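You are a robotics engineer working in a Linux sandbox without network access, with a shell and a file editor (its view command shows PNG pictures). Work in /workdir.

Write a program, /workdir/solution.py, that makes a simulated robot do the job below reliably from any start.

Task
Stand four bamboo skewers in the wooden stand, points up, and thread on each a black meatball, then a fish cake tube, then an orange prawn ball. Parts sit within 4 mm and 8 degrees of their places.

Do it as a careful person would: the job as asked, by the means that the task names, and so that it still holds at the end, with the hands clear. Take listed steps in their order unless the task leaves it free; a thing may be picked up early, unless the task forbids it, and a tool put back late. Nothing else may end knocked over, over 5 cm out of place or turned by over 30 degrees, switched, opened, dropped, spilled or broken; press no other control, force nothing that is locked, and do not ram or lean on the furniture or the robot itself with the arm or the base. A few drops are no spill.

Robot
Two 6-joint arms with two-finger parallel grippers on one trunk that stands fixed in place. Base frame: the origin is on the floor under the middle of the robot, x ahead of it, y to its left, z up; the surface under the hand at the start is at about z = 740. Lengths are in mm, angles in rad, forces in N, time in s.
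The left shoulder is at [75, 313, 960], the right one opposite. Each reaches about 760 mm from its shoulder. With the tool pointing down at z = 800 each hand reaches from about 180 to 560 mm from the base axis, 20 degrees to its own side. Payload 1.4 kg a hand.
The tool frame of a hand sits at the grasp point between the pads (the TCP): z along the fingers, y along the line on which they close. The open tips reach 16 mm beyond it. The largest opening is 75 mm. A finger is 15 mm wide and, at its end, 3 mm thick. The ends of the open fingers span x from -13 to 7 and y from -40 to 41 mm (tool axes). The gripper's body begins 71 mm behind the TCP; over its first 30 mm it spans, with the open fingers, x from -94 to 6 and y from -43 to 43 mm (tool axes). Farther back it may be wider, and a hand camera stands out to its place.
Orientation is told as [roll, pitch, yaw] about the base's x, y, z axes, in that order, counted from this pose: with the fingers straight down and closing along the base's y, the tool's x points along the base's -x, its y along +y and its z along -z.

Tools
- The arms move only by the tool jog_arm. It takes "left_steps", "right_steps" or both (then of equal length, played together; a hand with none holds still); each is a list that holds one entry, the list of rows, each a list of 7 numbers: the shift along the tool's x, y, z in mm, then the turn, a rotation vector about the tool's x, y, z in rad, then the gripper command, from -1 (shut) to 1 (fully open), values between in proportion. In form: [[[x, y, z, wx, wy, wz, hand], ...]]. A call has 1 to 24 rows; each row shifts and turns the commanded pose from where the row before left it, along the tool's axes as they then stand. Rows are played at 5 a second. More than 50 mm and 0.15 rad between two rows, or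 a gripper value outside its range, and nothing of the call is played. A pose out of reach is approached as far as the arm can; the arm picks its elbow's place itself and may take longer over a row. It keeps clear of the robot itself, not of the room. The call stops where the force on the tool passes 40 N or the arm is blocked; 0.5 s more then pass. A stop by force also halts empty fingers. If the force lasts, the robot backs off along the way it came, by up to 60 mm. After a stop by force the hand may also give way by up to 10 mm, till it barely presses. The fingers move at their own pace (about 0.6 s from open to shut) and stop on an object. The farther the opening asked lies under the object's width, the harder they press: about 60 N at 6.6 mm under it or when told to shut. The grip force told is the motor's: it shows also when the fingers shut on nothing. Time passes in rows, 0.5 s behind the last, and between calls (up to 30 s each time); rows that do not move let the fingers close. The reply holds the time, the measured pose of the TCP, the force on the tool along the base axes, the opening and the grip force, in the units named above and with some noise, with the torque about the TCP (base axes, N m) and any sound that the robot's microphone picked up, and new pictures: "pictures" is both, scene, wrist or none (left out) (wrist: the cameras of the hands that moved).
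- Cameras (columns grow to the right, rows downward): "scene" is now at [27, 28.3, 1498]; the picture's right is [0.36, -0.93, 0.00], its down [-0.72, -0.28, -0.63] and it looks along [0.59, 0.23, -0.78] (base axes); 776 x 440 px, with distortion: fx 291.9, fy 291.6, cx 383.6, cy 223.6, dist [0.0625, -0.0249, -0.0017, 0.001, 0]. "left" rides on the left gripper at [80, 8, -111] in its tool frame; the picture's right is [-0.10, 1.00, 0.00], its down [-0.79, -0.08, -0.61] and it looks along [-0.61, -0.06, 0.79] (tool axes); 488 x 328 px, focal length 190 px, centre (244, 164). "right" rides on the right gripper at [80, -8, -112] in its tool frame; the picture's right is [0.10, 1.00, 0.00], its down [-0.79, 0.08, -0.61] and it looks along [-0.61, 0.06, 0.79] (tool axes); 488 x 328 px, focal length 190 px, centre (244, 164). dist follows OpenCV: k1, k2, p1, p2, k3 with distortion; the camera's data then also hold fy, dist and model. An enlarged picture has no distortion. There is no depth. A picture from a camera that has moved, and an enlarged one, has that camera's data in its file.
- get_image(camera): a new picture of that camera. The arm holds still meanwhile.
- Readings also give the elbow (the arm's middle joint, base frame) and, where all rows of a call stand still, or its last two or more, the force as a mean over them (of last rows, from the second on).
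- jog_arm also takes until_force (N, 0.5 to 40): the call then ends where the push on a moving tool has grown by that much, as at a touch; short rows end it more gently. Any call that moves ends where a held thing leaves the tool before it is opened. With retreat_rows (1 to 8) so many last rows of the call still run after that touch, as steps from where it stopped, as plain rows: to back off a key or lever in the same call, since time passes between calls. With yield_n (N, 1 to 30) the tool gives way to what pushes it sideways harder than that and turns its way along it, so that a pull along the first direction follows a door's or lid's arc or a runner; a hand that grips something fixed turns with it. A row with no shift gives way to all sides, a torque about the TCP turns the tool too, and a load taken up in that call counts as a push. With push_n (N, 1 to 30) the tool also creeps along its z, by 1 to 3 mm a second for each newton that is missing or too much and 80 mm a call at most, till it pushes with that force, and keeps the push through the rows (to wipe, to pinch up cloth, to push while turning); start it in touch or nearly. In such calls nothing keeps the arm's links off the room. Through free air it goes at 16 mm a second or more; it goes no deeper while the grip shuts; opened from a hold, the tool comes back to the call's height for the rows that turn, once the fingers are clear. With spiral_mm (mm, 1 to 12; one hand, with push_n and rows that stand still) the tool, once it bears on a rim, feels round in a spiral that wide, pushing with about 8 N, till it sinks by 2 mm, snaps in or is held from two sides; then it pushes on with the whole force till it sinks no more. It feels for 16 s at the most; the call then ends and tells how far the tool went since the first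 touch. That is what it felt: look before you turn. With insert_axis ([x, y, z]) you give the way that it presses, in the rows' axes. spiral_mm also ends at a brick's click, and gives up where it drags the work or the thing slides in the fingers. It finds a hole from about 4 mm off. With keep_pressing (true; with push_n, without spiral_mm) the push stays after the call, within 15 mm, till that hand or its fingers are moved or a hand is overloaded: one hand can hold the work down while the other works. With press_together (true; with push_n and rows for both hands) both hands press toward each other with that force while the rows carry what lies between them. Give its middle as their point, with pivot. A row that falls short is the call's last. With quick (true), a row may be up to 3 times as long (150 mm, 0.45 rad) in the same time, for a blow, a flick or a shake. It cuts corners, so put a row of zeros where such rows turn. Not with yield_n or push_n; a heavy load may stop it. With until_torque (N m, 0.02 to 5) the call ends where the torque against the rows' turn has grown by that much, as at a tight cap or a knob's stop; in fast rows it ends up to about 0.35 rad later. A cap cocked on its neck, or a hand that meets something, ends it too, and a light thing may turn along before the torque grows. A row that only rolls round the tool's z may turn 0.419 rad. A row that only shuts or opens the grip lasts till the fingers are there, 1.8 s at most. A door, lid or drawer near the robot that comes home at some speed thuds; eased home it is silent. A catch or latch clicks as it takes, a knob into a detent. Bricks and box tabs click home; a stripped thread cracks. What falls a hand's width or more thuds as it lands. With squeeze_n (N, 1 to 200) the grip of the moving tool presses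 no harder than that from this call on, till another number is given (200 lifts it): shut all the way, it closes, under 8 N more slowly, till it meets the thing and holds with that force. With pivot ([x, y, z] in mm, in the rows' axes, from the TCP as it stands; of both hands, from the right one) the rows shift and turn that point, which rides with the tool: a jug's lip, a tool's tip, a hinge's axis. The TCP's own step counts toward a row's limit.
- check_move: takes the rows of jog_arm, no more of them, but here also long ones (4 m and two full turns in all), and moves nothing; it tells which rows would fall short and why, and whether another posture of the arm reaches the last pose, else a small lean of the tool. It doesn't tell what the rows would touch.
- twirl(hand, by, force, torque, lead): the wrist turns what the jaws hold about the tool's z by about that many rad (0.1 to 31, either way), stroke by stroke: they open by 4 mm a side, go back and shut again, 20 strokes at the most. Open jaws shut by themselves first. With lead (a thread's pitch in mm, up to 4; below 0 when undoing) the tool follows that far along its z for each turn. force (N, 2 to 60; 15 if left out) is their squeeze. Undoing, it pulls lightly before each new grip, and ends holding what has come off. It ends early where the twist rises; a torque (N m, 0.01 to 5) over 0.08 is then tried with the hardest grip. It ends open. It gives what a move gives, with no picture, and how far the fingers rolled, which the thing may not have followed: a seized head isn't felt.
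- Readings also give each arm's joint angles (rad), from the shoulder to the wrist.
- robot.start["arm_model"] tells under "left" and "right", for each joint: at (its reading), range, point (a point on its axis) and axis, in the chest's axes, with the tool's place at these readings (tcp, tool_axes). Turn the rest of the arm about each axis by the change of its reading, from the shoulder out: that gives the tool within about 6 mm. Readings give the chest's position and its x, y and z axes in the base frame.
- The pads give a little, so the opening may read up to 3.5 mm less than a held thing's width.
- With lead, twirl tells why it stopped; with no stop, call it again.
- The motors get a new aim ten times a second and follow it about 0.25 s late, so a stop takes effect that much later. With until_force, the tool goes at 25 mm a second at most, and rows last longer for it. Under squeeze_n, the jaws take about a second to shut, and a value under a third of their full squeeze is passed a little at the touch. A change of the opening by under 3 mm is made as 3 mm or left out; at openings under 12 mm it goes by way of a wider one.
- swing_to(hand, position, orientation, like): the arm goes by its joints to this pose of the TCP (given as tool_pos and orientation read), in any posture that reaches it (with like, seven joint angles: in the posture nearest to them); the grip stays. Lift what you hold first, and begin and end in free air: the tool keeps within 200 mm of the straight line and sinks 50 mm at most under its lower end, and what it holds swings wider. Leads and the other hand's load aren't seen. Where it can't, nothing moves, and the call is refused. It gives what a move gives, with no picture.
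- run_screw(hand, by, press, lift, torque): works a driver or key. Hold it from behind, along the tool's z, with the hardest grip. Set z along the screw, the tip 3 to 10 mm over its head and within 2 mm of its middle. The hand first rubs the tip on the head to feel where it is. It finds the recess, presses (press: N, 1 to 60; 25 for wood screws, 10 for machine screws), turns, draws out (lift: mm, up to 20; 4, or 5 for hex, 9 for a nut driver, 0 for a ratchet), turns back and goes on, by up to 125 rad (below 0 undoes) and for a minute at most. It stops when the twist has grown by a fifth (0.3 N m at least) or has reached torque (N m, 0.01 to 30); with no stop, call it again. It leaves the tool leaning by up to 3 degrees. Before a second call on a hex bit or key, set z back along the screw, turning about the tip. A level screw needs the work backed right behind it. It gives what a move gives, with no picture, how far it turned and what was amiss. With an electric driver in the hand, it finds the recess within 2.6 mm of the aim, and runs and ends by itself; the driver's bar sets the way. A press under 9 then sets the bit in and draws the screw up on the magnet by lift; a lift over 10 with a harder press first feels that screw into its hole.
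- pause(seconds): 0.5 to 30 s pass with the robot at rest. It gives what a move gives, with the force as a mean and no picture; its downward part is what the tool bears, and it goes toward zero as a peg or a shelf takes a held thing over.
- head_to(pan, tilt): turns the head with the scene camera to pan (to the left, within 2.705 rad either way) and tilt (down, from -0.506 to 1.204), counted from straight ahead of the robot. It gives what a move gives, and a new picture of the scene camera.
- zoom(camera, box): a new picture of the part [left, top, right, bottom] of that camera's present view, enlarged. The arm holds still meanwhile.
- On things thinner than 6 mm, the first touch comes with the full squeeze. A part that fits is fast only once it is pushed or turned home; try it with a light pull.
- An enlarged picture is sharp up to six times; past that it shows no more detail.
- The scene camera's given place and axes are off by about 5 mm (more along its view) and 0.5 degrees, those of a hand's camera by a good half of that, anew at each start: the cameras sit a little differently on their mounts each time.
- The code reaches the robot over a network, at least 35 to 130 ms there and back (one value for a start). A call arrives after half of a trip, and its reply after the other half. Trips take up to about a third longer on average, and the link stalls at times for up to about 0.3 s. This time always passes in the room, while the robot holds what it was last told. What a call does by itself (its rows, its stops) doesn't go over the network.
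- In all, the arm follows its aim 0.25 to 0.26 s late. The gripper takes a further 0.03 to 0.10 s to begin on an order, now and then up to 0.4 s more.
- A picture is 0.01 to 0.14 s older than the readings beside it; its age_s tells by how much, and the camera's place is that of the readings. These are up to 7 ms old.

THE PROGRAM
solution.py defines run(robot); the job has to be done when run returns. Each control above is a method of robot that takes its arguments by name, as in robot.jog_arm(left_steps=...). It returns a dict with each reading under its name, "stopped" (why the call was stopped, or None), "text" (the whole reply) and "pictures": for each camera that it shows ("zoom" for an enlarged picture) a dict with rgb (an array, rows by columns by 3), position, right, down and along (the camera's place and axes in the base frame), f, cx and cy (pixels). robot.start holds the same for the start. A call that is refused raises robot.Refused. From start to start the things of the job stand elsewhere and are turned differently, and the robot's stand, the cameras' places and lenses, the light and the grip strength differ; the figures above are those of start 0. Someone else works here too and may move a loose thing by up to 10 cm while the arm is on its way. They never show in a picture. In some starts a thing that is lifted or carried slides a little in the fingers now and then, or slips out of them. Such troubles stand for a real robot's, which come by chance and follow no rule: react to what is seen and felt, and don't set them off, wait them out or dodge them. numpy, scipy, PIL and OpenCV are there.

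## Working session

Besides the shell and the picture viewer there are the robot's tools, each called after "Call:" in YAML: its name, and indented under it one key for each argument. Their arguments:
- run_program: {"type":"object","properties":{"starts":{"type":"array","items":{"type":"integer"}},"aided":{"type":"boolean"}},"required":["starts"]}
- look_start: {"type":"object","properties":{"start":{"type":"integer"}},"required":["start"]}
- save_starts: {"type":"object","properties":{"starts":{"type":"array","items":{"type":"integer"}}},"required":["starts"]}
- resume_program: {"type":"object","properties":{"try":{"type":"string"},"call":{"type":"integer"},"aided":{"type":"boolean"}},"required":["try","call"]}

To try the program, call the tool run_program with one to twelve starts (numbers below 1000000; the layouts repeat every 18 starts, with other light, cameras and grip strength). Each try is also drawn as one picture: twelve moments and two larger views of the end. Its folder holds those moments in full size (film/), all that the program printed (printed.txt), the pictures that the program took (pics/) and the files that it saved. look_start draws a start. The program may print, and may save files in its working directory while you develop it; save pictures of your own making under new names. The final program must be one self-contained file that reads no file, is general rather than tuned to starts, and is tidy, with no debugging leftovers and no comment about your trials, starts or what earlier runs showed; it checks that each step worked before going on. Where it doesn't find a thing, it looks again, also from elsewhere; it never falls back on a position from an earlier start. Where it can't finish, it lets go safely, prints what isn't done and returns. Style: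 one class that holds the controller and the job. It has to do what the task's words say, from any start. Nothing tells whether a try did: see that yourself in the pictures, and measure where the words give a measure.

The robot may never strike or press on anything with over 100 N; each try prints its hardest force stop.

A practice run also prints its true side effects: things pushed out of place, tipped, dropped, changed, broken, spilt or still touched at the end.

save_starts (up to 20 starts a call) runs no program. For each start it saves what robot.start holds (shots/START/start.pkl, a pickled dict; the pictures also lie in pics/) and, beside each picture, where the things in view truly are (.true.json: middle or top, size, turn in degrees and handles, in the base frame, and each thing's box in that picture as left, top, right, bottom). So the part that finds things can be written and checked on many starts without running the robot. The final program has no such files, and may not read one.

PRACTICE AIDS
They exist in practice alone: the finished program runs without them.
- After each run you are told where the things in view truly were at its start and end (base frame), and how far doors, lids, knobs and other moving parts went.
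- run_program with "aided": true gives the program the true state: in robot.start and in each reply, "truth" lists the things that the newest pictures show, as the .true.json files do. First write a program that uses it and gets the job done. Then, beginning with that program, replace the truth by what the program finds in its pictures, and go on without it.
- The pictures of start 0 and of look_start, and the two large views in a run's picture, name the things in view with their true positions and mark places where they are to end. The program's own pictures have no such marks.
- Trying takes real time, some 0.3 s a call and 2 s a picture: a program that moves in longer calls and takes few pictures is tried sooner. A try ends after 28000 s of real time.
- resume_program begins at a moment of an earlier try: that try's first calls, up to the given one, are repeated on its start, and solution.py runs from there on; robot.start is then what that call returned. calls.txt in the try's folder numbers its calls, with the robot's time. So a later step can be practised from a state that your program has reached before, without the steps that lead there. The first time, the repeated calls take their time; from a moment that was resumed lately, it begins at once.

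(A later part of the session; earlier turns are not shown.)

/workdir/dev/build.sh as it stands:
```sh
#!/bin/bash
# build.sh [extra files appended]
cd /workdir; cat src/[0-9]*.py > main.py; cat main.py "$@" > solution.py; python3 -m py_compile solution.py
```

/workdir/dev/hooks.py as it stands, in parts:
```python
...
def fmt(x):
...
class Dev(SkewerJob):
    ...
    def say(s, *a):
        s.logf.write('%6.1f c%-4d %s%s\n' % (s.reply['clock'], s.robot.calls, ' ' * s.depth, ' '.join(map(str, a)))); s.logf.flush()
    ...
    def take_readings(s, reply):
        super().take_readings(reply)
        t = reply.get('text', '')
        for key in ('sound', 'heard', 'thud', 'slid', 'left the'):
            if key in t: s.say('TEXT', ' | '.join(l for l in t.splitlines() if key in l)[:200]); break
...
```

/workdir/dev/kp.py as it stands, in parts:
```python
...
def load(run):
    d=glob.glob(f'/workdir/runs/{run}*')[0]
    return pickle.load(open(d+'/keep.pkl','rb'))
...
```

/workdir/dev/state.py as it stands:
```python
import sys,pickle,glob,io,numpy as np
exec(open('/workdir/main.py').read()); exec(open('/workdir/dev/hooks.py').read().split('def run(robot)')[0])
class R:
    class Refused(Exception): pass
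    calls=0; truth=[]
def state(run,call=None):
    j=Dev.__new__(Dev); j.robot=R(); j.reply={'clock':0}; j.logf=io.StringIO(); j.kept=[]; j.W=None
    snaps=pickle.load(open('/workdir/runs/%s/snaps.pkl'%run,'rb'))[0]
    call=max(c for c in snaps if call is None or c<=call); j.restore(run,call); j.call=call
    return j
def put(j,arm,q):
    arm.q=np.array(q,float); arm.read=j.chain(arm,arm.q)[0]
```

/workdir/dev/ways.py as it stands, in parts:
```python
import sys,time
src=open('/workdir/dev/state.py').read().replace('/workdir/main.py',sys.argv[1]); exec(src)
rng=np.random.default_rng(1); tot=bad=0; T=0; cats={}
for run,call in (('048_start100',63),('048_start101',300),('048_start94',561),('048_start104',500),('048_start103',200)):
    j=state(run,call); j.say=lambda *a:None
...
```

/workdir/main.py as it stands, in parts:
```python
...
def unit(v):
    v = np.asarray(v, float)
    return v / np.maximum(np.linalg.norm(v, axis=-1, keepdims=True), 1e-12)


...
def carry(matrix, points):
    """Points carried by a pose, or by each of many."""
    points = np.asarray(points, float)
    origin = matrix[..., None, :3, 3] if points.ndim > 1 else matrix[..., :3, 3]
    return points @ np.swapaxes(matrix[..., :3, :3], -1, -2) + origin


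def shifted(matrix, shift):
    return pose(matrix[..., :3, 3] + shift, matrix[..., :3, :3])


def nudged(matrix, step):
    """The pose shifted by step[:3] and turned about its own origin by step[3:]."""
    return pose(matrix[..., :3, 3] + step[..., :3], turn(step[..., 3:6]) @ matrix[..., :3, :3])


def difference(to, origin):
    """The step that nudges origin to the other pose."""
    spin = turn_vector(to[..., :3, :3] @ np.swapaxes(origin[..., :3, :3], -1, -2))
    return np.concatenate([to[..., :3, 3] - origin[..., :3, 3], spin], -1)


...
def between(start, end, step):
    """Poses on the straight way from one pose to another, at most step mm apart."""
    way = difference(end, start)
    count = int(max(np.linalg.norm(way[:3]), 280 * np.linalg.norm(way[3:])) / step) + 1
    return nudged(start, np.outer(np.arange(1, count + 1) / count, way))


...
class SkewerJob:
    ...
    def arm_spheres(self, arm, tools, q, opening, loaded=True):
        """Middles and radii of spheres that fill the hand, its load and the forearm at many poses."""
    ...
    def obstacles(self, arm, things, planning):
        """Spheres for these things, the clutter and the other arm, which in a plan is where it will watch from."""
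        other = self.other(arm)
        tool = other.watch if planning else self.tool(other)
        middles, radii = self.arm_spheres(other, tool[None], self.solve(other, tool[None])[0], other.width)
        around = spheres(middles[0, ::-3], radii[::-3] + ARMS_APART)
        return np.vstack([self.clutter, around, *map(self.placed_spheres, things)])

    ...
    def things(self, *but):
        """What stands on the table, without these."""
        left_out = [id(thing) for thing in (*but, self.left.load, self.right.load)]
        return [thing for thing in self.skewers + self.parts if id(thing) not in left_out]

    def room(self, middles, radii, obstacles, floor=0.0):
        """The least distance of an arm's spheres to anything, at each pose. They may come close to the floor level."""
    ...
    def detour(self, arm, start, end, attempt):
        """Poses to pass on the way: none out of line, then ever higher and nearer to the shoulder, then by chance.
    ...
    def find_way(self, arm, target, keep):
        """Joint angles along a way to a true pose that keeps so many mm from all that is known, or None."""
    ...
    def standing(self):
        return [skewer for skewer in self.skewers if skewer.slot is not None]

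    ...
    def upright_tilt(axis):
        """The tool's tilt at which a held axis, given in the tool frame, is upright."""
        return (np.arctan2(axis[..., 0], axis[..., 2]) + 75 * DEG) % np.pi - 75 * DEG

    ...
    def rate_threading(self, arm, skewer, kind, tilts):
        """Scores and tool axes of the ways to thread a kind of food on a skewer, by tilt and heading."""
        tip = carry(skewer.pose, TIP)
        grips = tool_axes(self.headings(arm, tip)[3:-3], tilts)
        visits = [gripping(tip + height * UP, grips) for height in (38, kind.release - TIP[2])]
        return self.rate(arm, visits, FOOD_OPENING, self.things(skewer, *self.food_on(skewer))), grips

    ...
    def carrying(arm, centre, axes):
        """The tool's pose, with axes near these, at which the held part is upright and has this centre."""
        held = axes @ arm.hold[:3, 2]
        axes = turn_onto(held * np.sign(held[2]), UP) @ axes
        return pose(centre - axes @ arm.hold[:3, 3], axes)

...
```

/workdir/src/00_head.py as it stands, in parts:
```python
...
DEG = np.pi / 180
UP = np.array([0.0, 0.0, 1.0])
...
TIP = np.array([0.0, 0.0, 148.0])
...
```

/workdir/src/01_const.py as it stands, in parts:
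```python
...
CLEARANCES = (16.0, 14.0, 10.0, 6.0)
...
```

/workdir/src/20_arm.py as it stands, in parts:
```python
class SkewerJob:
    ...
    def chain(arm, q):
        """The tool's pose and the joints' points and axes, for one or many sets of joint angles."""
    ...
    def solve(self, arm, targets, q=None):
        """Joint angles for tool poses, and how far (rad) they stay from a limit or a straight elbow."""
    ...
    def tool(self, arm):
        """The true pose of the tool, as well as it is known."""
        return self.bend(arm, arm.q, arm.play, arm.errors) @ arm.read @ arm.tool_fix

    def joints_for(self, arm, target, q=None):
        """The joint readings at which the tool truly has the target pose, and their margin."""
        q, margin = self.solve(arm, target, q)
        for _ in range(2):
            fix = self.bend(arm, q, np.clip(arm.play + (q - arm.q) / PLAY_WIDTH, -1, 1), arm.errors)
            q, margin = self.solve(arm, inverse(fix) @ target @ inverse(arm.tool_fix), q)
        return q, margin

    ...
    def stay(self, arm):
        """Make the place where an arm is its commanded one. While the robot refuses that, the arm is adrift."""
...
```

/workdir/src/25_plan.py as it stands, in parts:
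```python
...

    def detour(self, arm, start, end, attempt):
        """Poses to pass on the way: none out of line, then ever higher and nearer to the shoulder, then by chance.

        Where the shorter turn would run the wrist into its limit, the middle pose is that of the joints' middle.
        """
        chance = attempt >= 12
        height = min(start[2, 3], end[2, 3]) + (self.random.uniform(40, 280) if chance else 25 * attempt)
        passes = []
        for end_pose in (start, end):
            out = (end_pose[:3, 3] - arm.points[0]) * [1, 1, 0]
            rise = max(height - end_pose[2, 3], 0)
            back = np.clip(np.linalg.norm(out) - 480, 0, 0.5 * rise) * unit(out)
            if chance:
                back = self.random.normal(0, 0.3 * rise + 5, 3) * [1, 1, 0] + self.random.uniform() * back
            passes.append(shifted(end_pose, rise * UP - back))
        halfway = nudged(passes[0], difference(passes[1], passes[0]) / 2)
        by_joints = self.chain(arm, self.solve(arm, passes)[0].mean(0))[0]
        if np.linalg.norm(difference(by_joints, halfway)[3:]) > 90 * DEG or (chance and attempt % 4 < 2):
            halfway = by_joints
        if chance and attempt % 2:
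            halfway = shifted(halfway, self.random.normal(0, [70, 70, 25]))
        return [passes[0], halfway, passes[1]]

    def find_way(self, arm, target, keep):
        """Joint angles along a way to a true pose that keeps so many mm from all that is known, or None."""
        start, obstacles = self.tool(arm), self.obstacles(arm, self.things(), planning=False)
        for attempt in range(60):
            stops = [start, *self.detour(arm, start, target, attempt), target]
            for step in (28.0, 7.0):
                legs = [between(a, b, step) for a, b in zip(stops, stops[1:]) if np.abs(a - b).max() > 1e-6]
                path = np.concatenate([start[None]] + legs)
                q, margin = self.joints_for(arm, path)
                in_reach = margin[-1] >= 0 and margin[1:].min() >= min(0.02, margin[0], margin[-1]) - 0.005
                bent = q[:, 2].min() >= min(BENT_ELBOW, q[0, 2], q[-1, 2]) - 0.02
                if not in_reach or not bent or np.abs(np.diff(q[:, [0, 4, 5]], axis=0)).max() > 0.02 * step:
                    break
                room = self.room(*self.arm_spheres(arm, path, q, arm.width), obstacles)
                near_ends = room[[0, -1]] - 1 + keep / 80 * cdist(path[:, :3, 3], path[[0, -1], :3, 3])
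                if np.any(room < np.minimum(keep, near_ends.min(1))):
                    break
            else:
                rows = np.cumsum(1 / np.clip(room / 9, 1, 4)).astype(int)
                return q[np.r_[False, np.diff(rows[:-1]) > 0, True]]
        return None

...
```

```bash
cd /workdir && python3 - <<'E'
exec(open('/workdir/dev/state.py').read())
j=state('048_start100'); a=j.right
put(j,a,[1.271,1.143,0.737,1.222,1.99,-1.503]); a.width=39
put(j,j.left,j.solve(j.left,j.left.aside)[0])
w=j.find_way(a,a.aside,16); print(None if w is None else w[::3])
j=state('048_start94',561); a=j.right; print(j.call,fmt(j.tool(a)),a.q,fmt(a.load),fmt(j.tool(j.left)))
sk=[s for s in j.standing() if s.slot==a.bound_for][0]
tilt=j.upright_tilt(a.hold[:3,2]); sc,g=j.rate_threading(a,sk,a.load.kind,tilt); axes=g[sc.argmax()]
T=j.carrying(a,carry(sk.pose,TIP)+38*UP,axes); print(fmt(T),j.joints_for(a,T))
put(j,j.left,j.solve(j.left,j.left.aside)[0])
ob=j.obstacles(a,j.things(),False)
for P in (j.tool(a),T): print('room',j.room(*j.arm_spheres(a,P[None],j.joints_for(a,P[None])[0],a.width),ob))
for keep in CLEARANCES:
    w=j.find_way(a,T,keep); print(keep,None if w is None else len(w))
for att in range(0,12,2):
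    stops=[j.tool(a),*j.detour(a,j.tool(a),T,att),T]
    path=np.concatenate([stops[0][None]]+[between(x,y,14) for x,y in zip(stops,stops[1:]) if np.abs(x-y).max()>1e-6])
    q,m=j.joints_for(a,path); print(att,m.min().round(2),q[:,2].min().round(2),j.room(*j.arm_spheres(a,path,q,a.width),ob).round().astype(int))
for t in j.things(): print(fmt(t),end=' ')
E
```

```text
[[ 1.25  1.1   0.82  1.2   1.99 -1.47]
 [ 1.13  0.88  1.13  1.11  1.96 -1.28]
 [ 0.98  0.73  1.32  1.08  1.93 -1.14]
 [ 0.79  0.61  1.42  1.09  1.89 -1.03]
 [ 0.58  0.55  1.42  1.13  1.85 -0.96]
 [ 0.35  0.56  1.3   1.22  1.8  -0.9 ]
 [ 0.21  0.47  1.38  1.24  1.76 -0.74]
 [ 0.07  0.34  1.52  1.23  1.73 -0.58]
 [-0.09  0.22  1.62  1.24  1.7  -0.45]
 [-0.3   0.13  1.68  1.27  1.66 -0.36]
 [-0.54  0.07  1.7   1.3   1.62 -0.3 ]]
561 P[571.1  37.9 811.5] z[ 0.29  0.48 -0.83] [ 0.55  1.13  0.8   0.6   1.31 -0.37] fish cake tube[574.   42.7 803.6] P[251.3 471.  998.9] z[ 0. -0. -1.]
P[ 474.8 -114.2  955.7] z[ 0.46  0.34 -0.82] (array([ 0.39,  0.26,  1.68,  0.53,  1.44, -0.17]), array(0.72))
room [13.78]
room [20.9]
16.0 None
14.0 None
10.0 None
6.0 None
0 0.28 0.81 [ 14   7  -3 -14 -12  -1   7  15  19  15  12  10   9   9  11  16  14  15  21]
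2 0.28 0.81 [14 12  6 -1 -5 -4  6 16 17 21 25 21 16 12 10 15 17 16 21]
4 0.28 0.81 [14 12  6 -1 -5  2 14 27 33 29 26 24 25 26 18 14 14 18 22 19 21]
6 0.28 0.81 [14 12  6 -1 -5  2 14 27 33 36 35 35 39 36 36 38 35 30 29 31 33 28 27 21]
8 0.28 0.81 [ 14  12   6  -1  -5   2  14  27  33  36  35  35  39  46  55  66 193 195 197 199 199 199 199 199 199  63  49  35  21]
10 0.28 0.81 [ 14  12   6  -1  -5   2  14  27  33  36  35  35  39  46  55  66 193 201 210 218 227 226 224 223 222 221 220 219 219 215 211 209 196  61  47  34  21]
skewer[478.5  40.6 761.8] skewer[478.8  -9.6 761.9] skewer[478.8 -60.3 761.8] skewer[ 478.9 -110.5  761.8] meatball[478.4  40.8 823.8] meatball[478.7  -9.6 823.9] meatball[ 480.  -110.   824.8] prawn ball[ 356.5 -181.8  752.5] prawn ball[ 495.1 -233.8  762.2] fish cake tube[479.3  -8.  850. ] fish cake tube[478.1 -58.7 850. ] meatball[479.1 -61.  823.8] prawn ball[ 441.8 -200.1  762.2] fish cake tube[479.1  39.  850.2] prawn ball[ 371.3 -267.6  752.5] 
```

```bash
cd /workdir && grep -n -A8 "c546\|c547\|c548" runs/048_start94/log.txt | grep "travel\|drive" | cut -c1-180 | head; python3 - <<'E'
exec(open('/workdir/dev/state.py').read())
j=state('048_start94',561); a=j.right
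put(j,j.left,j.solve(j.left,j.left.aside)[0])
ob=j.obstacles(a,j.things(),False); S=j.tool(a)
for d in ([0,0,1],[.2,0,1],[.2,.2,1],[0,.3,1],[-.2,0,1],[0,-.3,1]):
    path=np.array([shifted(S,np.array(d)*h) for h in range(0,140,10)]); q,m=j.joints_for(a,path)
    print(d,j.room(*j.arm_spheres(a,path,q,a.width),ob).round().astype(int),q[:,2].round(2))
E
```

```text
963: 691.6 c548   travel right P[573.5  39.  814.8] z[ 0.3   0.49 -0.82]
964: 691.6 c548    travel left P[ 250.  470. 1000.] z[ 0.  0. -1.]
965- 697.9 c549     drive left 17 dq [-960  502 -578  733  506  320] err [-0.5  3.4  2.3 -4.8 -3.4  0. ] [ 0.87  0.2  -1.47] F [-1.6, -3.5, -0.3] w 74.9 0.1 
966- 704.8 c550    drive right 18 dq [  79  511 -395 -382   63  446] err [  1.  -14.9  14.4  -6.    3.9  -1. ] [-0.24 -0.24  4.24] F [0.3, -0.4, 1.6] w 39.4 0.0 
971- 708.0 c553     drive right 5 dq [   9  163 -143  -16    1    9] err [-5.  -6.   8.4 -7.6  0.5 -2.8] [ 2.38 -2.4   1.5 ] F [-4.6, -4.6, 0.2] w 39.4 0.1 
[0, 0, 1] [14 17 18 18 18 19 22 27 34 41 49 58 46 48] [0.81 0.78 0.75 0.72 0.68 0.64 0.58 0.51 0.4  0.27 0.27 0.27 0.27 0.27]
[0.2, 0, 1] [  14   19   21   23   24   26   31   37   43   17   60   68   77 -112] [0.81 0.76 0.7  0.63 0.54 0.4  0.27 0.27 0.27 0.27 0.61 0.41 0.27 0.27]
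[0.2, 0.2, 1] [  14   17   20   20   21   23   27   32    7   48   56  -11 -236 -212] [0.81 0.74 0.66 0.56 0.41 0.27 0.28 0.27 0.27 0.27 0.27 0.27 0.67 1.07]
[0, 0.3, 1] [ 14  15  15  14  12  12  15  20  28  18  19  55  64 -61] [0.81 0.76 0.7  0.64 0.56 0.44 0.27 0.27 0.27 0.27 0.27 0.51 0.27 0.27]
[-0.2, 0, 1] [14 16 15 14 12 12 15 20 27 35 44 52 56 59] [0.81 0.81 0.8  0.8  0.79 0.77 0.76 0.74 0.72 0.69 0.65 0.61 0.56 0.5 ]
[0, -0.3, 1] [14 16 14 13 11 11 14 20 28 36 45 55 64 74] [0.81 0.8  0.8  0.79 0.77 0.76 0.74 0.71 0.68 0.64 0.6  0.54 0.47 0.33]
```

```bash
cd /workdir && python3 - <<'E'
s=open('src/25_plan.py').read()
a=s.index('    def detour('); b=s.index('    def find_way(')
s=s[:a]+'''    def detour(self, arm, start, end, attempt):
        """Poses to pass on the way: in line, then ever higher and nearer to the shoulder, then by chance.

        Where the shorter turn would run the wrist into its limit, the middle pose is that of the joints' middle.
        """
        chance = attempt >= 12
        height = min(start[2, 3], end[2, 3]) + (self.random.uniform(40, 280) if chance else 25 * attempt)
        lifts, passes = [], []
        for end_pose in (start, end):
            out = (end_pose[:3, 3] - arm.points[0]) * [1, 1, 0]
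            rise = max(height - end_pose[2, 3], 0)
            back = np.clip(np.linalg.norm(out) - 480, 0, 0.5 * rise) * unit(out)
            if chance:
                back = self.random.normal(0, 0.3 * rise + 5, 3) * [1, 1, 0] + self.random.uniform() * back
            lifts.append(shifted(end_pose, chance * np.clip(self.random.uniform(-30, 70), 0, rise) * UP))
            passes.append(shifted(end_pose, rise * UP - back))
        halfway = nudged(passes[0], difference(passes[1], passes[0]) / 2)
        by_joints = self.chain(arm, self.solve(arm, passes)[0].mean(0))[0]
        if np.linalg.norm(difference(by_joints, halfway)[3:]) > 90 * DEG or (chance and attempt % 4 < 2):
            halfway = by_joints
        if chance and attempt % 2:
            halfway = shifted(halfway, self.random.normal(0, [70, 70, 25]))
        return [lifts[0], passes[0], halfway, passes[1], lifts[1]]

'''+s[b:]
open('src/25_plan.py','w').write(s)
E
dev/build.sh dev/hooks.py; python3 - <<'E'
exec(open('/workdir/dev/state.py').read())
import time
j=state('048_start94',561); a=j.right
sk=[s for s in j.standing() if s.slot==a.bound_for][0]
tilt=j.upright_tilt(a.hold[:3,2]); sc,g=j.rate_threading(a,sk,a.load.kind,tilt); axes=g[sc.argmax()]
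T=j.carrying(a,carry(sk.pose,TIP)+38*UP,axes)
put(j,j.left,j.solve(j.left,j.left.aside)[0])
for target in (T,a.aside):
  for keep in CLEARANCES:
    t=time.time(); print(keep,[j.find_way(a,target,keep) is not None for _ in range(10)],time.time()-t)
E
```

```text
16.0 [True, True, True, True, True, True, True, False, True, True] 6.24164342880249
14.0 [True, True, True, False, True, True, True, True, True, True] 6.462369203567505
10.0 [True, True, True, True, True, True, True, True, True, True] 5.610274791717529
6.0 [True, True, True, True, True, True, True, True, True, True] 4.375187158584595
16.0 [True, False, True, True, False, True, False, False, True, True] 9.70039176940918
14.0 [True, False, False, True, False, True, False, False, False, False] 11.533761978149414
10.0 [True, True, True, True, True, True, False, True, True, True] 5.78126859664917
6.0 [True, True, True, True, True, True, True, True, True, True] 3.9162206649780273
```

```bash
cd /workdir && cat > /tmp/x.py <<'E'

RESUME = ('048_start100', 63)
MOST_STEPS = 4
_run = Dev.run
def _r(s):
    s.take_readings(s.robot.start); s.busy = s.right
    s.left.command, s.left.grip, s.right.grip, s.left.way_out, s.right.way_out = s.left.read, 1.0, 2 * 39 / 75 - 1, None, None
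    s.stay(s.right); s.say('adrift', s.right.adrift); s.surveyed = False
    _run(s); s.say('adrift', s.right.adrift)
Dev.run = _r
E
dev/build.sh dev/hooks.py /tmp/x.py
```

```text
(no output)
```

Call:
resume_program:
  try: "048_start100"
  call: 69
  aided: true

```text
start 100: the program ran to its end; ended at 194 s after 67 calls; force stops 0; side effects: none; picture: runs/050_start100/film.png
truly, at the start (base frame, mm): bamboo skewer middle [662.0, -120.0, 834.0], turned -90.0 degrees; pierced meatball middle [369.0, 306.0, 752.0], turned -48.0 degrees; fish cake tube middle [639.0, 79.0, 763.0], turned -84.0 degrees; pierced prawn ball middle [398.0, -34.0, 762.0], turned 3.0 degrees; bamboo skewer middle [662.0, -160.0, 834.0], turned -90.0 degrees; pierced meatball middle [461.0, 340.0, 762.0], turned -148.0 degrees; fish cake tube middle [568.0, 313.0, 763.0], turned 143.0 degrees; pierced prawn ball middle [399.0, 61.0, 762.0], turned 22.0 degrees; pierced meatball middle [342.0, 155.0, 753.0], turned 58.0 degrees; fish cake tube middle [682.0, 77.0, 763.0], turned 1.0 degrees; pierced prawn ball middle [364.0, -163.0, 752.0], turned -132.0 degrees; pierced meatball middle [493.0, 208.0, 762.0], turned 75.0 degrees; fish cake tube middle [676.0, 374.0, 763.0], turned 132.0 degrees; pierced prawn ball middle [439.0, -169.0, 762.0], turned -25.0 degrees; skewer stand middle [477.0, 60.0, 769.0], turned -90.0 degrees; white work board middle [552.0, 60.0, 763.0], turned -90.0 degrees
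truly, at the end (base frame, mm): bamboo skewer middle [662.0, -120.0, 834.0], turned -90.0 degrees; pierced meatball middle [369.0, 306.0, 752.0], turned -48.0 degrees; fish cake tube middle [639.0, 79.0, 763.0], turned -84.0 degrees; pierced prawn ball middle [398.0, -34.0, 762.0], turned 3.0 degrees; bamboo skewer middle [662.0, -160.0, 834.0], turned -90.0 degrees; pierced meatball middle [461.0, 340.0, 762.0], turned -148.0 degrees; fish cake tube middle [568.0, 313.0, 763.0], turned 143.0 degrees; pierced prawn ball middle [399.0, 61.0, 762.0], turned 22.0 degrees; bamboo skewer middle [662.0, -200.0, 834.0], turned -90.0 degrees; pierced meatball middle [332.0, -40.0, 753.0], turned 8.0 degrees; fish cake tube middle [682.0, 77.0, 763.0], turned 1.0 degrees; pierced prawn ball middle [364.0, -163.0, 752.0], turned -132.0 degrees; bamboo skewer middle [662.0, -240.0, 834.0], turned -90.0 degrees; pierced meatball middle [493.0, 208.0, 762.0], turned 75.0 degrees; fish cake tube middle [676.0, 374.0, 763.0], turned 132.0 degrees; pierced prawn ball middle [439.0, -169.0, 762.0], turned -25.0 degrees
Not done: 4 skewer(s) to stand, 4 meatball(s) to thread, 4 fish cake tube(s) to thread, 4 prawn ball(s) to thread, the last check.
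WORST 315.0 mm 81 deg clock 184 calls 128 pics 39 cpu 23
```

```bash
cd /workdir && grep -v "fit#\|found" runs/050_start100/log.txt | cut -c1-200 | head -70; grep -n swing runs/050_start100/calls.txt
```

```text
  93.5 c63   adrift True
  93.5 c63   recover
  93.5 c63    travel left P[ 250.  470. 1000.] z[ 0.  0. -1.]
 101.0 c65     drive left 29 dq [-470  390 -511  502  715  844] err [  0.2   9.2 -13.4  11.1  -8.9   2.8] [ 1.58 -0.86  1.06] F [-3.7, -4.8, -4.1] w 74.9 0.1 
 101.0 c65   survey
 101.0 c65    travel right P[ 250. -470. 1000.] z[ 0.  0. -1.]
 110.1 c68     drive right 33 dq [-1982 -1081   932   119  -400  1227] err [ 1.5 -9.7  4.   5.3  2.8 -1.9] [-2.02  1.52  1.62] F [0.6, 0.8, -2.5] w 38.8 0.1 
 110.1 c68    find_fixtures
 110.1 c81   STEP
 110.1 c81   fetch_food plan(left meatball[343.7 155.8 752.5] 1.59) None
 110.1 c81    watch right
 110.1 c81     travel right P[ 326.4 -157.2  985. ] z[ 0.41  0.58 -0.71]
 125.2 c82      drive right 17 dq [1074 -447  565 -807 -431 -226] err [-1.7  4.5  1.7  2.6  1.3  2. ] [-0.37 -0.85 -2.35] F [-1.2, -1.0, 1.2] w 38.8 0.1 
 126.2 c83     opening right 75.0 () -> 74.9 0.2 
 126.9 c84     look#4 right True [-0.35 -0.09  0.22] [ 0.03 -0.05 -0.  ]
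 128.0 c85    opening left 39.0 () -> 38.8 0.1 
 128.0 c85    travel left P[328.3 170.7 803.1] z[ 0.55 -0.53 -0.64]
 132.8 c86     drive left 19 dq [  962    13  1201 -2027  -376  -149] err [ 3.8 -5.1 -3.4  4.9 -8.6 10. ] [-0.25 -2.92  1.89] F [0.0, 0.4, 2.0] w 38.8 0.0 
 133.6 c87    look#5 left True [ 0.11  0.23 -0.22] [-0.11 -0.06  0.05]
 133.6 c88   STEP
 133.6 c88   fetch_food plan(left meatball[342.2 155.1 752.8] 0.54) None
 133.6 c88    watch right
 133.6 c88    travel left P[323.3 163.2 804.4] z[ 0.59 -0.25 -0.77]
 138.1 c89     drive left 10 dq [ 189  -48 -115  284  423  374] err [ -2.1 -14.2  -8.1  16.8  -5.6   4.3] [ 1.66 -1.38  4.19] F [-2.9, 3.5, 1.4] w 38.8 0.0 
 138.9 c90    look#7 left True [ 0.96  0.07 -0.05] [ 0.01 -0.03 -0.03]
 138.9 c91   STEP
 138.9 c91   fetch_food plan(left meatball[342.3 155.8 753.2] 0.48) None
 138.9 c91    watch right
 138.9 c91    travel left P[331.6 146.7 807.2] z[-0.2  -0.17 -0.97]
 147.9 c93     drive left 29 dq [-211  519 -822 1154 -266  892] err [ 0.6 -3.5 -2.8  3.5 -7.1 -1.9] [ 0.44 -1.37  2.13] F [0.6, 0.8, 2.6] w 38.8 0.0 
 148.7 c94    look#9 left True [ 1.23 -0.92 -0.55] [-0.1  -0.28 -0.03]
 148.7 c95    close_on left meatball[342.7 155.6 753.5] [-1.06 -0.95  0.46] array
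 148.7 c95     glide left P[343.4 156.3 765.5] z[-0.2  -0.17 -0.97]
 150.7 c96      drive left 4 dq [-37 132 -21 -98  16 -36] err [-5.4 -1.7  0.   7.6 -9.1 -4.5] [-0.81  0.58  1.71] F [-3.7, -0.5, 1.9] w 38.8 0.1 
 151.4 c97     look#11 left True [ 1.07  0.35 -0.84] [ 0.06 -0.19 -0.17]
 151.4 c98     settle left [-1.   0.   7.5] [342.67 155.41 755.15] [2.00,1.00,2.00]
 152.8 c99      drive left 1 dq [  0  12   0 -11  -8   0] err [ 0.2 -1.1 -3.2  2.1 -1.8 -2.3] [ 0.86 -0.47  0.95] F [-3.3, 0.4, 2.2] w 38.8 0.0 
 152.8 c99      = True
 153.8 c100    opening left 27.9 () -> 28.0 0.0 
 154.6 c101    opening left 25.9 () -> 25.2 1.3 
 154.6 c101   glide left P[331.6 146.7 807.2] z[-0.2  -0.17 -0.97] 8
 156.8 c102    drive left 6 dq [  44 -148   35   99   11   45] err [ -0.    5.5 -10.6   6.8  -4.4  -7.2] [ 1.25 -0.84  0.65] F [4.8, 0.1, -1.3] w 25.2 0.3 
 157.6 c103   look#13 left True [ 0.48 -0.09  0.22] [-0.07 -0.09 -0.07]
 157.6 c104  STEP
 157.6 c104  set_down left
 157.6 c104   travel left P[317.2 -20.4 802.6] z[ 0.52 -0.65 -0.55]
 165.7 c106    drive left 27 dq [  596  -162   640 -1624   200  -956] err [  0.9 -14.7   1.8  18.2   6.2   5.8] [-0.68  1.43  2.15] F [0.8, -0.7, 3.2] w 25.2 1.1 
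 166.5 c107   look#15 left True [-1.3   0.46 -1.14] [ 0.23 -0.08  0.  ]
 166.5 c107   glide left P[326.5 -32.1 762.6] z[ 0.52 -0.65 -0.55] 8
 168.8 c108    drive left 6 dq [  -3  215  -78 -145  -12   -5] err [-2.1 -4.7 -5.1 11.2 -0.4  6.9] [ 1.11 -0.49  1.33] F [-3.1, 2.6, 2.3] w 25.2 1.5 
 168.8 c108   settle left [-1.38  0.07  9.58] [332.24 -40.35 753.  ] [4,4,1.00]
 169.9 c109    drive left 1 dq [  0  23 -12   1   0   0] err [ -1.3 -10.5   1.3  12.9  -0.9  -6. ] [0.1  0.9  1.86] F [-2.1, 2.2, 1.9] w 25.2 1.3 
 171.1 c110    drive left 1 dq [0 0 0 9 0 0] err [-0.4  4.5 -1.6 -6.9 -3.  -3.6] [ 0.49 -0.86 -0.27] F [-1.7, 1.5, 1.0] w 25.2 0.7 
 171.1 c110    = True
 171.1 c110   let_go left
 172.1 c111    opening left 39.0 () -> 39.2 0.0 
 172.1 c111   glide left P[316.5 -18.9 805.5] z[ 0.53 -0.64 -0.56] 8
 174.5 c112    drive left 7 dq [   2 -231   93  121    9    8] err [ -5.3 -13.1   6.3 -11.3   1.5   6.1] [2.67 0.24 5.25] F [2.0, -2.8, -3.2] w 39.2 0.0 
 174.5 c112  survey
 174.5 c112   travel left P[ 250.  470. 1000.] z[ 0.  0. -1.]
 180.0 c113    drive left 22 dq [-1527  -299  -862  2161    40  -182] err [ 2.1 21.4  6.1 -4.9 -2.   1.8] [ 1.04 -0.35 -6.41] F [-2.8, -3.7, -2.6] w 39.2 0.1 
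 180.0 c113   travel right P[ 250. -470. 1000.] z[ 0.  0. -1.]
 184.4 c114    drive right 17 dq [-1078   453  -576   803   432   227] err [ 0.9 11.6 -4.4 -3.1 -5.4 -1.5] [ 2.37 -0.64 -2.  ] F [-3.1, 3.9, -2.8] w 74.9 0.1 
 184.4 c114   find_fixtures
 184.4 c128  recover
 184.4 c128  adrift False
72:72 101.9 s swing_to
```

```bash
cd /workdir && dev/build.sh dev/hooks.py && awk 'length>120' main.py | head
```

```text
(no output)
```

Call:
run_program:
  starts: [100,105,106,107,108,109]
  aided: true

```text
start 100: the program ran to its end; ended at 997 s after 830 calls; force stops 0; side effects: none; picture: runs/051_start100/film.png
truly, at the start (base frame, mm): bamboo skewer middle [662.0, -120.0, 834.0], turned -90.0 degrees; pierced meatball middle [369.0, 306.0, 752.0], turned -48.0 degrees; fish cake tube middle [639.0, 79.0, 763.0], turned -84.0 degrees; pierced prawn ball middle [398.0, -34.0, 762.0], turned 3.0 degrees; bamboo skewer middle [662.0, -160.0, 834.0], turned -90.0 degrees; pierced meatball middle [461.0, 340.0, 762.0], turned -148.0 degrees; fish cake tube middle [568.0, 313.0, 763.0], turned 143.0 degrees; pierced prawn ball middle [399.0, 61.0, 762.0], turned 22.0 degrees; pierced meatball middle [342.0, 155.0, 753.0], turned 58.0 degrees; fish cake tube middle [682.0, 77.0, 763.0], turned 1.0 degrees; pierced prawn ball middle [364.0, -163.0, 752.0], turned -132.0 degrees; pierced meatball middle [493.0, 208.0, 762.0], turned 75.0 degrees; fish cake tube middle [676.0, 374.0, 763.0], turned 132.0 degrees; pierced prawn ball middle [439.0, -169.0, 762.0], turned -25.0 degrees; skewer stand middle [477.0, 60.0, 769.0], turned -90.0 degrees; white work board middle [552.0, 60.0, 763.0], turned -90.0 degrees
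truly, at the end (base frame, mm): bamboo skewer middle [477.0, -15.0, 836.0], turned -90.0 degrees; pierced meatball middle [477.0, 85.0, 824.0], turned -54.0 degrees; fish cake tube middle [476.0, 34.0, 849.0], turned -32.0 degrees; pierced prawn ball middle [476.0, 135.0, 875.0], turned 14.0 degrees; bamboo skewer middle [477.0, 35.0, 836.0], turned -90.0 degrees; pierced meatball middle [478.0, 135.0, 824.0], turned -176.0 degrees; fish cake tube middle [477.0, 135.0, 849.0], turned 123.0 degrees; pierced prawn ball middle [477.0, 85.0, 875.0], turned 29.0 degrees; bamboo skewer middle [477.0, 85.0, 836.0], turned -90.0 degrees; pierced meatball middle [477.0, 35.0, 824.0], turned 156.0 degrees; fish cake tube middle [476.0, -14.0, 849.0], turned 35.0 degrees; pierced prawn ball middle [477.0, 35.0, 875.0], turned -141.0 degrees; bamboo skewer middle [477.0, 135.0, 836.0], turned -90.0 degrees; pierced meatball middle [478.0, -15.0, 824.0], turned 147.0 degrees; fish cake tube middle [478.0, 85.0, 849.0], turned 121.0 degrees; pierced prawn ball middle [478.0, -14.0, 875.0], turned -10.0 degrees
Looking again, as the fish cake tube is no longer where it was seen.
All four skewers stand in the stand, each with a meatball, a tube and a prawn ball.
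WORST 1.5 mm 3 deg clock 997 calls 829 pics 363 cpu 81

start 105: the program ran to its end; ended at 920 s after 738 calls; force stops 0; side effects: none; picture: runs/051_start105/film.png
truly, at the start (base frame, mm): bamboo skewer middle [662.0, -220.0, 834.0], turned -90.0 degrees; pierced meatball middle [505.0, 170.0, 762.0], turned -100.0 degrees; fish cake tube middle [601.0, 47.0, 763.0], turned -23.0 degrees; pierced prawn ball middle [338.0, -60.0, 752.0], turned -43.0 degrees; bamboo skewer middle [662.0, -260.0, 834.0], turned -90.0 degrees; pierced meatball middle [340.0, 293.0, 753.0], turned -147.0 degrees; fish cake tube middle [566.0, 304.0, 763.0], turned -21.0 degrees; pierced prawn ball middle [425.0, -222.0, 762.0], turned -91.0 degrees; bamboo skewer middle [662.0, -300.0, 834.0], turned -90.0 degrees; pierced meatball middle [373.0, -1.0, 752.0], turned -32.0 degrees; fish cake tube middle [626.0, 91.0, 763.0], turned -106.0 degrees; pierced prawn ball middle [480.0, -204.0, 762.0], turned 162.0 degrees; bamboo skewer middle [662.0, -340.0, 834.0], turned -90.0 degrees; pierced meatball middle [520.0, 124.0, 762.0], turned 140.0 degrees; fish cake tube middle [618.0, 182.0, 763.0], turned -174.0 degrees; pierced prawn ball middle [533.0, -322.0, 762.0], turned 58.0 degrees
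truly, at the end (base frame, mm): bamboo skewer middle [478.0, -115.0, 836.0], turned -90.0 degrees; pierced meatball middle [477.0, -15.0, 824.0], turned -84.0 degrees; fish cake tube middle [478.0, -65.0, 849.0], turned -5.0 degrees; pierced prawn ball middle [478.0, -114.0, 875.0], turned -60.0 degrees; bamboo skewer middle [477.0, -65.0, 836.0], turned -90.0 degrees; pierced meatball middle [477.0, 34.0, 824.0], turned -59.0 degrees; fish cake tube middle [477.0, 34.0, 849.0], turned -54.0 degrees; pierced prawn ball middle [477.0, -14.0, 875.0], turned -93.0 degrees; bamboo skewer middle [477.0, -15.0, 836.0], turned -90.0 degrees; pierced meatball middle [477.0, -115.0, 824.0], turned -42.0 degrees; fish cake tube middle [479.0, -115.0, 849.0], turned -95.0 degrees; pierced prawn ball middle [477.0, -65.0, 875.0], turned 166.0 degrees; bamboo skewer middle [477.0, 35.0, 836.0], turned -91.0 degrees; pierced meatball middle [477.0, -65.0, 824.0], turned 170.0 degrees; fish cake tube middle [477.0, -15.0, 849.0], turned -164.0 degrees; pierced prawn ball middle [478.0, 36.0, 875.0], turned 76.0 degrees
All four skewers stand in the stand, each with a meatball, a tube and a prawn ball.
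WORST 2.1 mm 2 deg clock 920 calls 737 pics 344 cpu 88

start 106: the program ran to its end; ended at 926 s after 765 calls; force stops 0; side effects: none; picture: runs/051_start106/film.png
truly, at the start (base frame, mm): bamboo skewer middle [662.0, -220.0, 834.0], turned -90.0 degrees; pierced meatball middle [337.0, 19.0, 753.0], turned -147.0 degrees; fish cake tube middle [555.0, -177.0, 763.0], turned -66.0 degrees; pierced prawn ball middle [440.0, -324.0, 762.0], turned 122.0 degrees; bamboo skewer middle [662.0, -260.0, 834.0], turned -90.0 degrees; pierced meatball middle [341.0, 63.0, 752.0], turned 85.0 degrees; fish cake tube middle [555.0, 297.0, 763.0], turned 42.0 degrees; pierced prawn ball middle [373.0, -233.0, 752.0], turned -170.0 degrees; bamboo skewer middle [662.0, -300.0, 834.0], turned -90.0 degrees; pierced meatball middle [356.0, 141.0, 752.0], turned -178.0 degrees; fish cake tube middle [613.0, -50.0, 763.0], turned -3.0 degrees; pierced prawn ball middle [329.0, -340.0, 753.0], turned 125.0 degrees; bamboo skewer middle [662.0, -340.0, 834.0], turned -90.0 degrees; pierced meatball middle [413.0, 246.0, 762.0], turned 77.0 degrees; fish cake tube middle [695.0, 222.0, 763.0], turned 136.0 degrees; pierced prawn ball middle [343.0, -130.0, 752.0], turned 10.0 degrees
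truly, at the end (base frame, mm): bamboo skewer middle [477.0, -115.0, 836.0], turned -93.0 degrees; pierced meatball middle [477.0, -115.0, 824.0], turned 57.0 degrees; fish cake tube middle [476.0, -14.0, 849.0], turned -113.0 degrees; pierced prawn ball middle [478.0, -65.0, 875.0], turned 143.0 degrees; bamboo skewer middle [477.0, -65.0, 836.0], turned -92.0 degrees; pierced meatball middle [478.0, -65.0, 824.0], turned 121.0 degrees; fish cake tube middle [478.0, 35.0, 849.0], turned 7.0 degrees; pierced prawn ball middle [477.0, -115.0, 875.0], turned -146.0 degrees; bamboo skewer middle [477.0, -15.0, 836.0], turned -91.0 degrees; pierced meatball middle [477.0, -15.0, 824.0], turned -150.0 degrees; fish cake tube middle [476.0, -66.0, 849.0], turned -32.0 degrees; pierced prawn ball middle [477.0, -15.0, 875.0], turned -103.0 degrees; bamboo skewer middle [477.0, 35.0, 836.0], turned -90.0 degrees; pierced meatball middle [478.0, 35.0, 824.0], turned 53.0 degrees; fish cake tube middle [478.0, -115.0, 849.0], turned 135.0 degrees; pierced prawn ball middle [476.0, 34.0, 875.0], turned -6.0 degrees
All four skewers stand in the stand, each with a meatball, a tube and a prawn ball.
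WORST 1.5 mm 2 deg clock 926 calls 764 pics 354 cpu 72

start 107: the program ran to its end; ended at 949 s after 792 calls; force stops 0; side effects: none; picture: runs/051_start107/film.png
truly, at the start (base frame, mm): bamboo skewer middle [662.0, -120.0, 834.0], turned -90.0 degrees; pierced meatball middle [355.0, 296.0, 752.0], turned 162.0 degrees; fish cake tube middle [641.0, -7.0, 763.0], turned 0.0 degrees; pierced prawn ball middle [366.0, -96.0, 753.0], turned -73.0 degrees; bamboo skewer middle [662.0, -160.0, 834.0], turned -90.0 degrees; pierced meatball middle [350.0, 112.0, 752.0], turned -123.0 degrees; fish cake tube middle [550.0, 286.0, 763.0], turned -4.0 degrees; pierced prawn ball middle [349.0, -225.0, 752.0], turned -97.0 degrees; pierced meatball middle [490.0, 334.0, 762.0], turned 104.0 degrees; fish cake tube middle [582.0, 174.0, 763.0], turned -170.0 degrees; pierced prawn ball middle [343.0, -112.0, 752.0], turned 176.0 degrees; bamboo skewer middle [662.0, -240.0, 834.0], turned -90.0 degrees; pierced meatball middle [402.0, 244.0, 762.0], turned -4.0 degrees; pierced prawn ball middle [328.0, -51.0, 753.0], turned 89.0 degrees; skewer stand middle [477.0, 60.0, 769.0], turned -90.0 degrees; white work board middle [552.0, 60.0, 763.0], turned -90.0 degrees
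truly, at the end (base frame, mm): bamboo skewer middle [477.0, -15.0, 836.0], turned -93.0 degrees; pierced meatball middle [478.0, -15.0, 824.0], turned -162.0 degrees; fish cake tube middle [477.0, -14.0, 849.0], turned 4.0 degrees; pierced prawn ball middle [477.0, 35.0, 875.0], turned 32.0 degrees; bamboo skewer middle [477.0, 35.0, 836.0], turned -90.0 degrees; pierced meatball middle [477.0, 35.0, 824.0], turned -87.0 degrees; fish cake tube middle [478.0, 135.0, 849.0], turned -22.0 degrees; pierced prawn ball middle [477.0, -15.0, 875.0], turned -89.0 degrees; bamboo skewer middle [477.0, 85.0, 836.0], turned -90.0 degrees; pierced meatball middle [477.0, 136.0, 824.0], turned 78.0 degrees; fish cake tube middle [477.0, 84.0, 849.0], turned -159.0 degrees; pierced prawn ball middle [478.0, 85.0, 875.0], turned 162.0 degrees; bamboo skewer middle [477.0, 135.0, 836.0], turned -89.0 degrees; pierced meatball middle [478.0, 85.0, 824.0], turned 0.0 degrees; fish cake tube middle [476.0, 34.0, 849.0], turned 166.0 degrees; pierced prawn ball middle [477.0, 134.0, 875.0], turned -151.0 degrees
All four skewers stand in the stand, each with a meatball, a tube and a prawn ball.
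WORST 1.5 mm 0 deg clock 949 calls 791 pics 365 cpu 90

start 108: the program ran to its end; ended at 790 s after 682 calls; force stops 0; side effects: none; picture: runs/051_start108/film.png
truly, at the start (base frame, mm): bamboo skewer middle [662.0, -70.0, 834.0], turned -90.0 degrees; pierced meatball middle [543.0, 436.0, 762.0], turned -56.0 degrees; fish cake tube middle [655.0, 237.0, 763.0], turned -42.0 degrees; pierced prawn ball middle [369.0, -72.0, 752.0], turned -72.0 degrees; bamboo skewer middle [662.0, -110.0, 834.0], turned -90.0 degrees; pierced meatball middle [445.0, 402.0, 762.0], turned -11.0 degrees; fish cake tube middle [554.0, 374.0, 763.0], turned -69.0 degrees; pierced prawn ball middle [363.0, -125.0, 752.0], turned 166.0 degrees; bamboo skewer middle [662.0, -150.0, 834.0], turned -90.0 degrees; pierced meatball middle [308.0, 303.0, 752.0], turned -160.0 degrees; fish cake tube middle [628.0, 182.0, 763.0], turned 49.0 degrees; pierced prawn ball middle [375.0, 99.0, 752.0], turned -7.0 degrees; bamboo skewer middle [662.0, -190.0, 834.0], turned -90.0 degrees; pierced meatball middle [513.0, 306.0, 762.0], turned -142.0 degrees; fish cake tube middle [612.0, 448.0, 763.0], turned 129.0 degrees; pierced prawn ball middle [379.0, -19.0, 752.0], turned -126.0 degrees
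truly, at the end (base frame, mm): bamboo skewer middle [477.0, 35.0, 836.0], turned -92.0 degrees; pierced meatball middle [477.0, 185.0, 824.0], turned -112.0 degrees; fish cake tube middle [475.0, 36.0, 849.0], turned -20.0 degrees; pierced prawn ball middle [477.0, 86.0, 875.0], turned -66.0 degrees; bamboo skewer middle [477.0, 85.0, 836.0], turned -90.0 degrees; pierced meatball middle [477.0, 135.0, 824.0], turned -24.0 degrees; fish cake tube middle [476.0, 185.0, 849.0], turned -91.0 degrees; pierced prawn ball middle [477.0, 135.0, 875.0], turned -142.0 degrees; bamboo skewer middle [478.0, 135.0, 836.0], turned -90.0 degrees; pierced meatball middle [477.0, 35.0, 824.0], turned -109.0 degrees; fish cake tube middle [477.0, 86.0, 849.0], turned 69.0 degrees; pierced prawn ball middle [477.0, 35.0, 875.0], turned -19.0 degrees; bamboo skewer middle [477.0, 185.0, 836.0], turned -89.0 degrees; pierced meatball middle [477.0, 85.0, 824.0], turned -147.0 degrees; fish cake tube middle [479.0, 134.0, 849.0], turned 115.0 degrees; pierced prawn ball middle [477.0, 185.0, 875.0], turned -51.0 degrees
All four skewers stand in the stand, each with a meatball, a tube and a prawn ball.
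WORST 2.3 mm 3 deg clock 790 calls 681 pics 314 cpu 59

start 109: the program ran to its end; ended at 785 s after 673 calls; force stops 0; side effects: none; picture: runs/051_start109/film.png
truly, at the start (base frame, mm): bamboo skewer middle [662.0, -120.0, 834.0], turned -90.0 degrees; pierced meatball middle [348.0, 182.0, 752.0], turned -48.0 degrees; fish cake tube middle [654.0, 257.0, 763.0], turned -133.0 degrees; pierced prawn ball middle [365.0, 30.0, 752.0], turned 15.0 degrees; bamboo skewer middle [662.0, -160.0, 834.0], turned -90.0 degrees; pierced meatball middle [471.0, 327.0, 762.0], turned -94.0 degrees; fish cake tube middle [550.0, 329.0, 763.0], turned 179.0 degrees; pierced prawn ball middle [460.0, -120.0, 762.0], turned 24.0 degrees; bamboo skewer middle [662.0, -200.0, 834.0], turned -90.0 degrees; pierced meatball middle [426.0, 220.0, 762.0], turned -73.0 degrees; fish cake tube middle [569.0, 2.0, 763.0], turned -171.0 degrees; pierced prawn ball middle [393.0, -113.0, 762.0], turned -76.0 degrees; bamboo skewer middle [662.0, -240.0, 834.0], turned -90.0 degrees; pierced meatball middle [449.0, 400.0, 762.0], turned 172.0 degrees; fish cake tube middle [592.0, 384.0, 763.0], turned -6.0 degrees; pierced prawn ball middle [354.0, -202.0, 752.0], turned 120.0 degrees
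truly, at the end (base frame, mm): bamboo skewer middle [478.0, -15.0, 836.0], turned -90.0 degrees; pierced meatball middle [476.0, 135.0, 824.0], turned -47.0 degrees; fish cake tube middle [478.0, 35.0, 849.0], turned -127.0 degrees; pierced prawn ball middle [477.0, 134.0, 875.0], turned 13.0 degrees; bamboo skewer middle [478.0, 35.0, 836.0], turned -90.0 degrees; pierced meatball middle [477.0, 35.0, 824.0], turned -93.0 degrees; fish cake tube middle [475.0, 136.0, 849.0], turned 158.0 degrees; pierced prawn ball middle [477.0, 35.0, 875.0], turned 14.0 degrees; bamboo skewer middle [477.0, 85.0, 836.0], turned -90.0 degrees; pierced meatball middle [477.0, 85.0, 824.0], turned -63.0 degrees; fish cake tube middle [477.0, -13.0, 849.0], turned -144.0 degrees; pierced prawn ball middle [478.0, -15.0, 875.0], turned -72.0 degrees; bamboo skewer middle [477.0, 135.0, 836.0], turned -88.0 degrees; pierced meatball middle [477.0, -15.0, 824.0], turned 168.0 degrees; fish cake tube middle [475.0, 84.0, 849.0], turned -18.0 degrees; pierced prawn ball middle [477.0, 85.0, 875.0], turned 120.0 degrees
All four skewers stand in the stand, each with a meatball, a tube and a prawn ball.
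WORST 2.3 mm 2 deg clock 785 calls 672 pics 298 cpu 54
```

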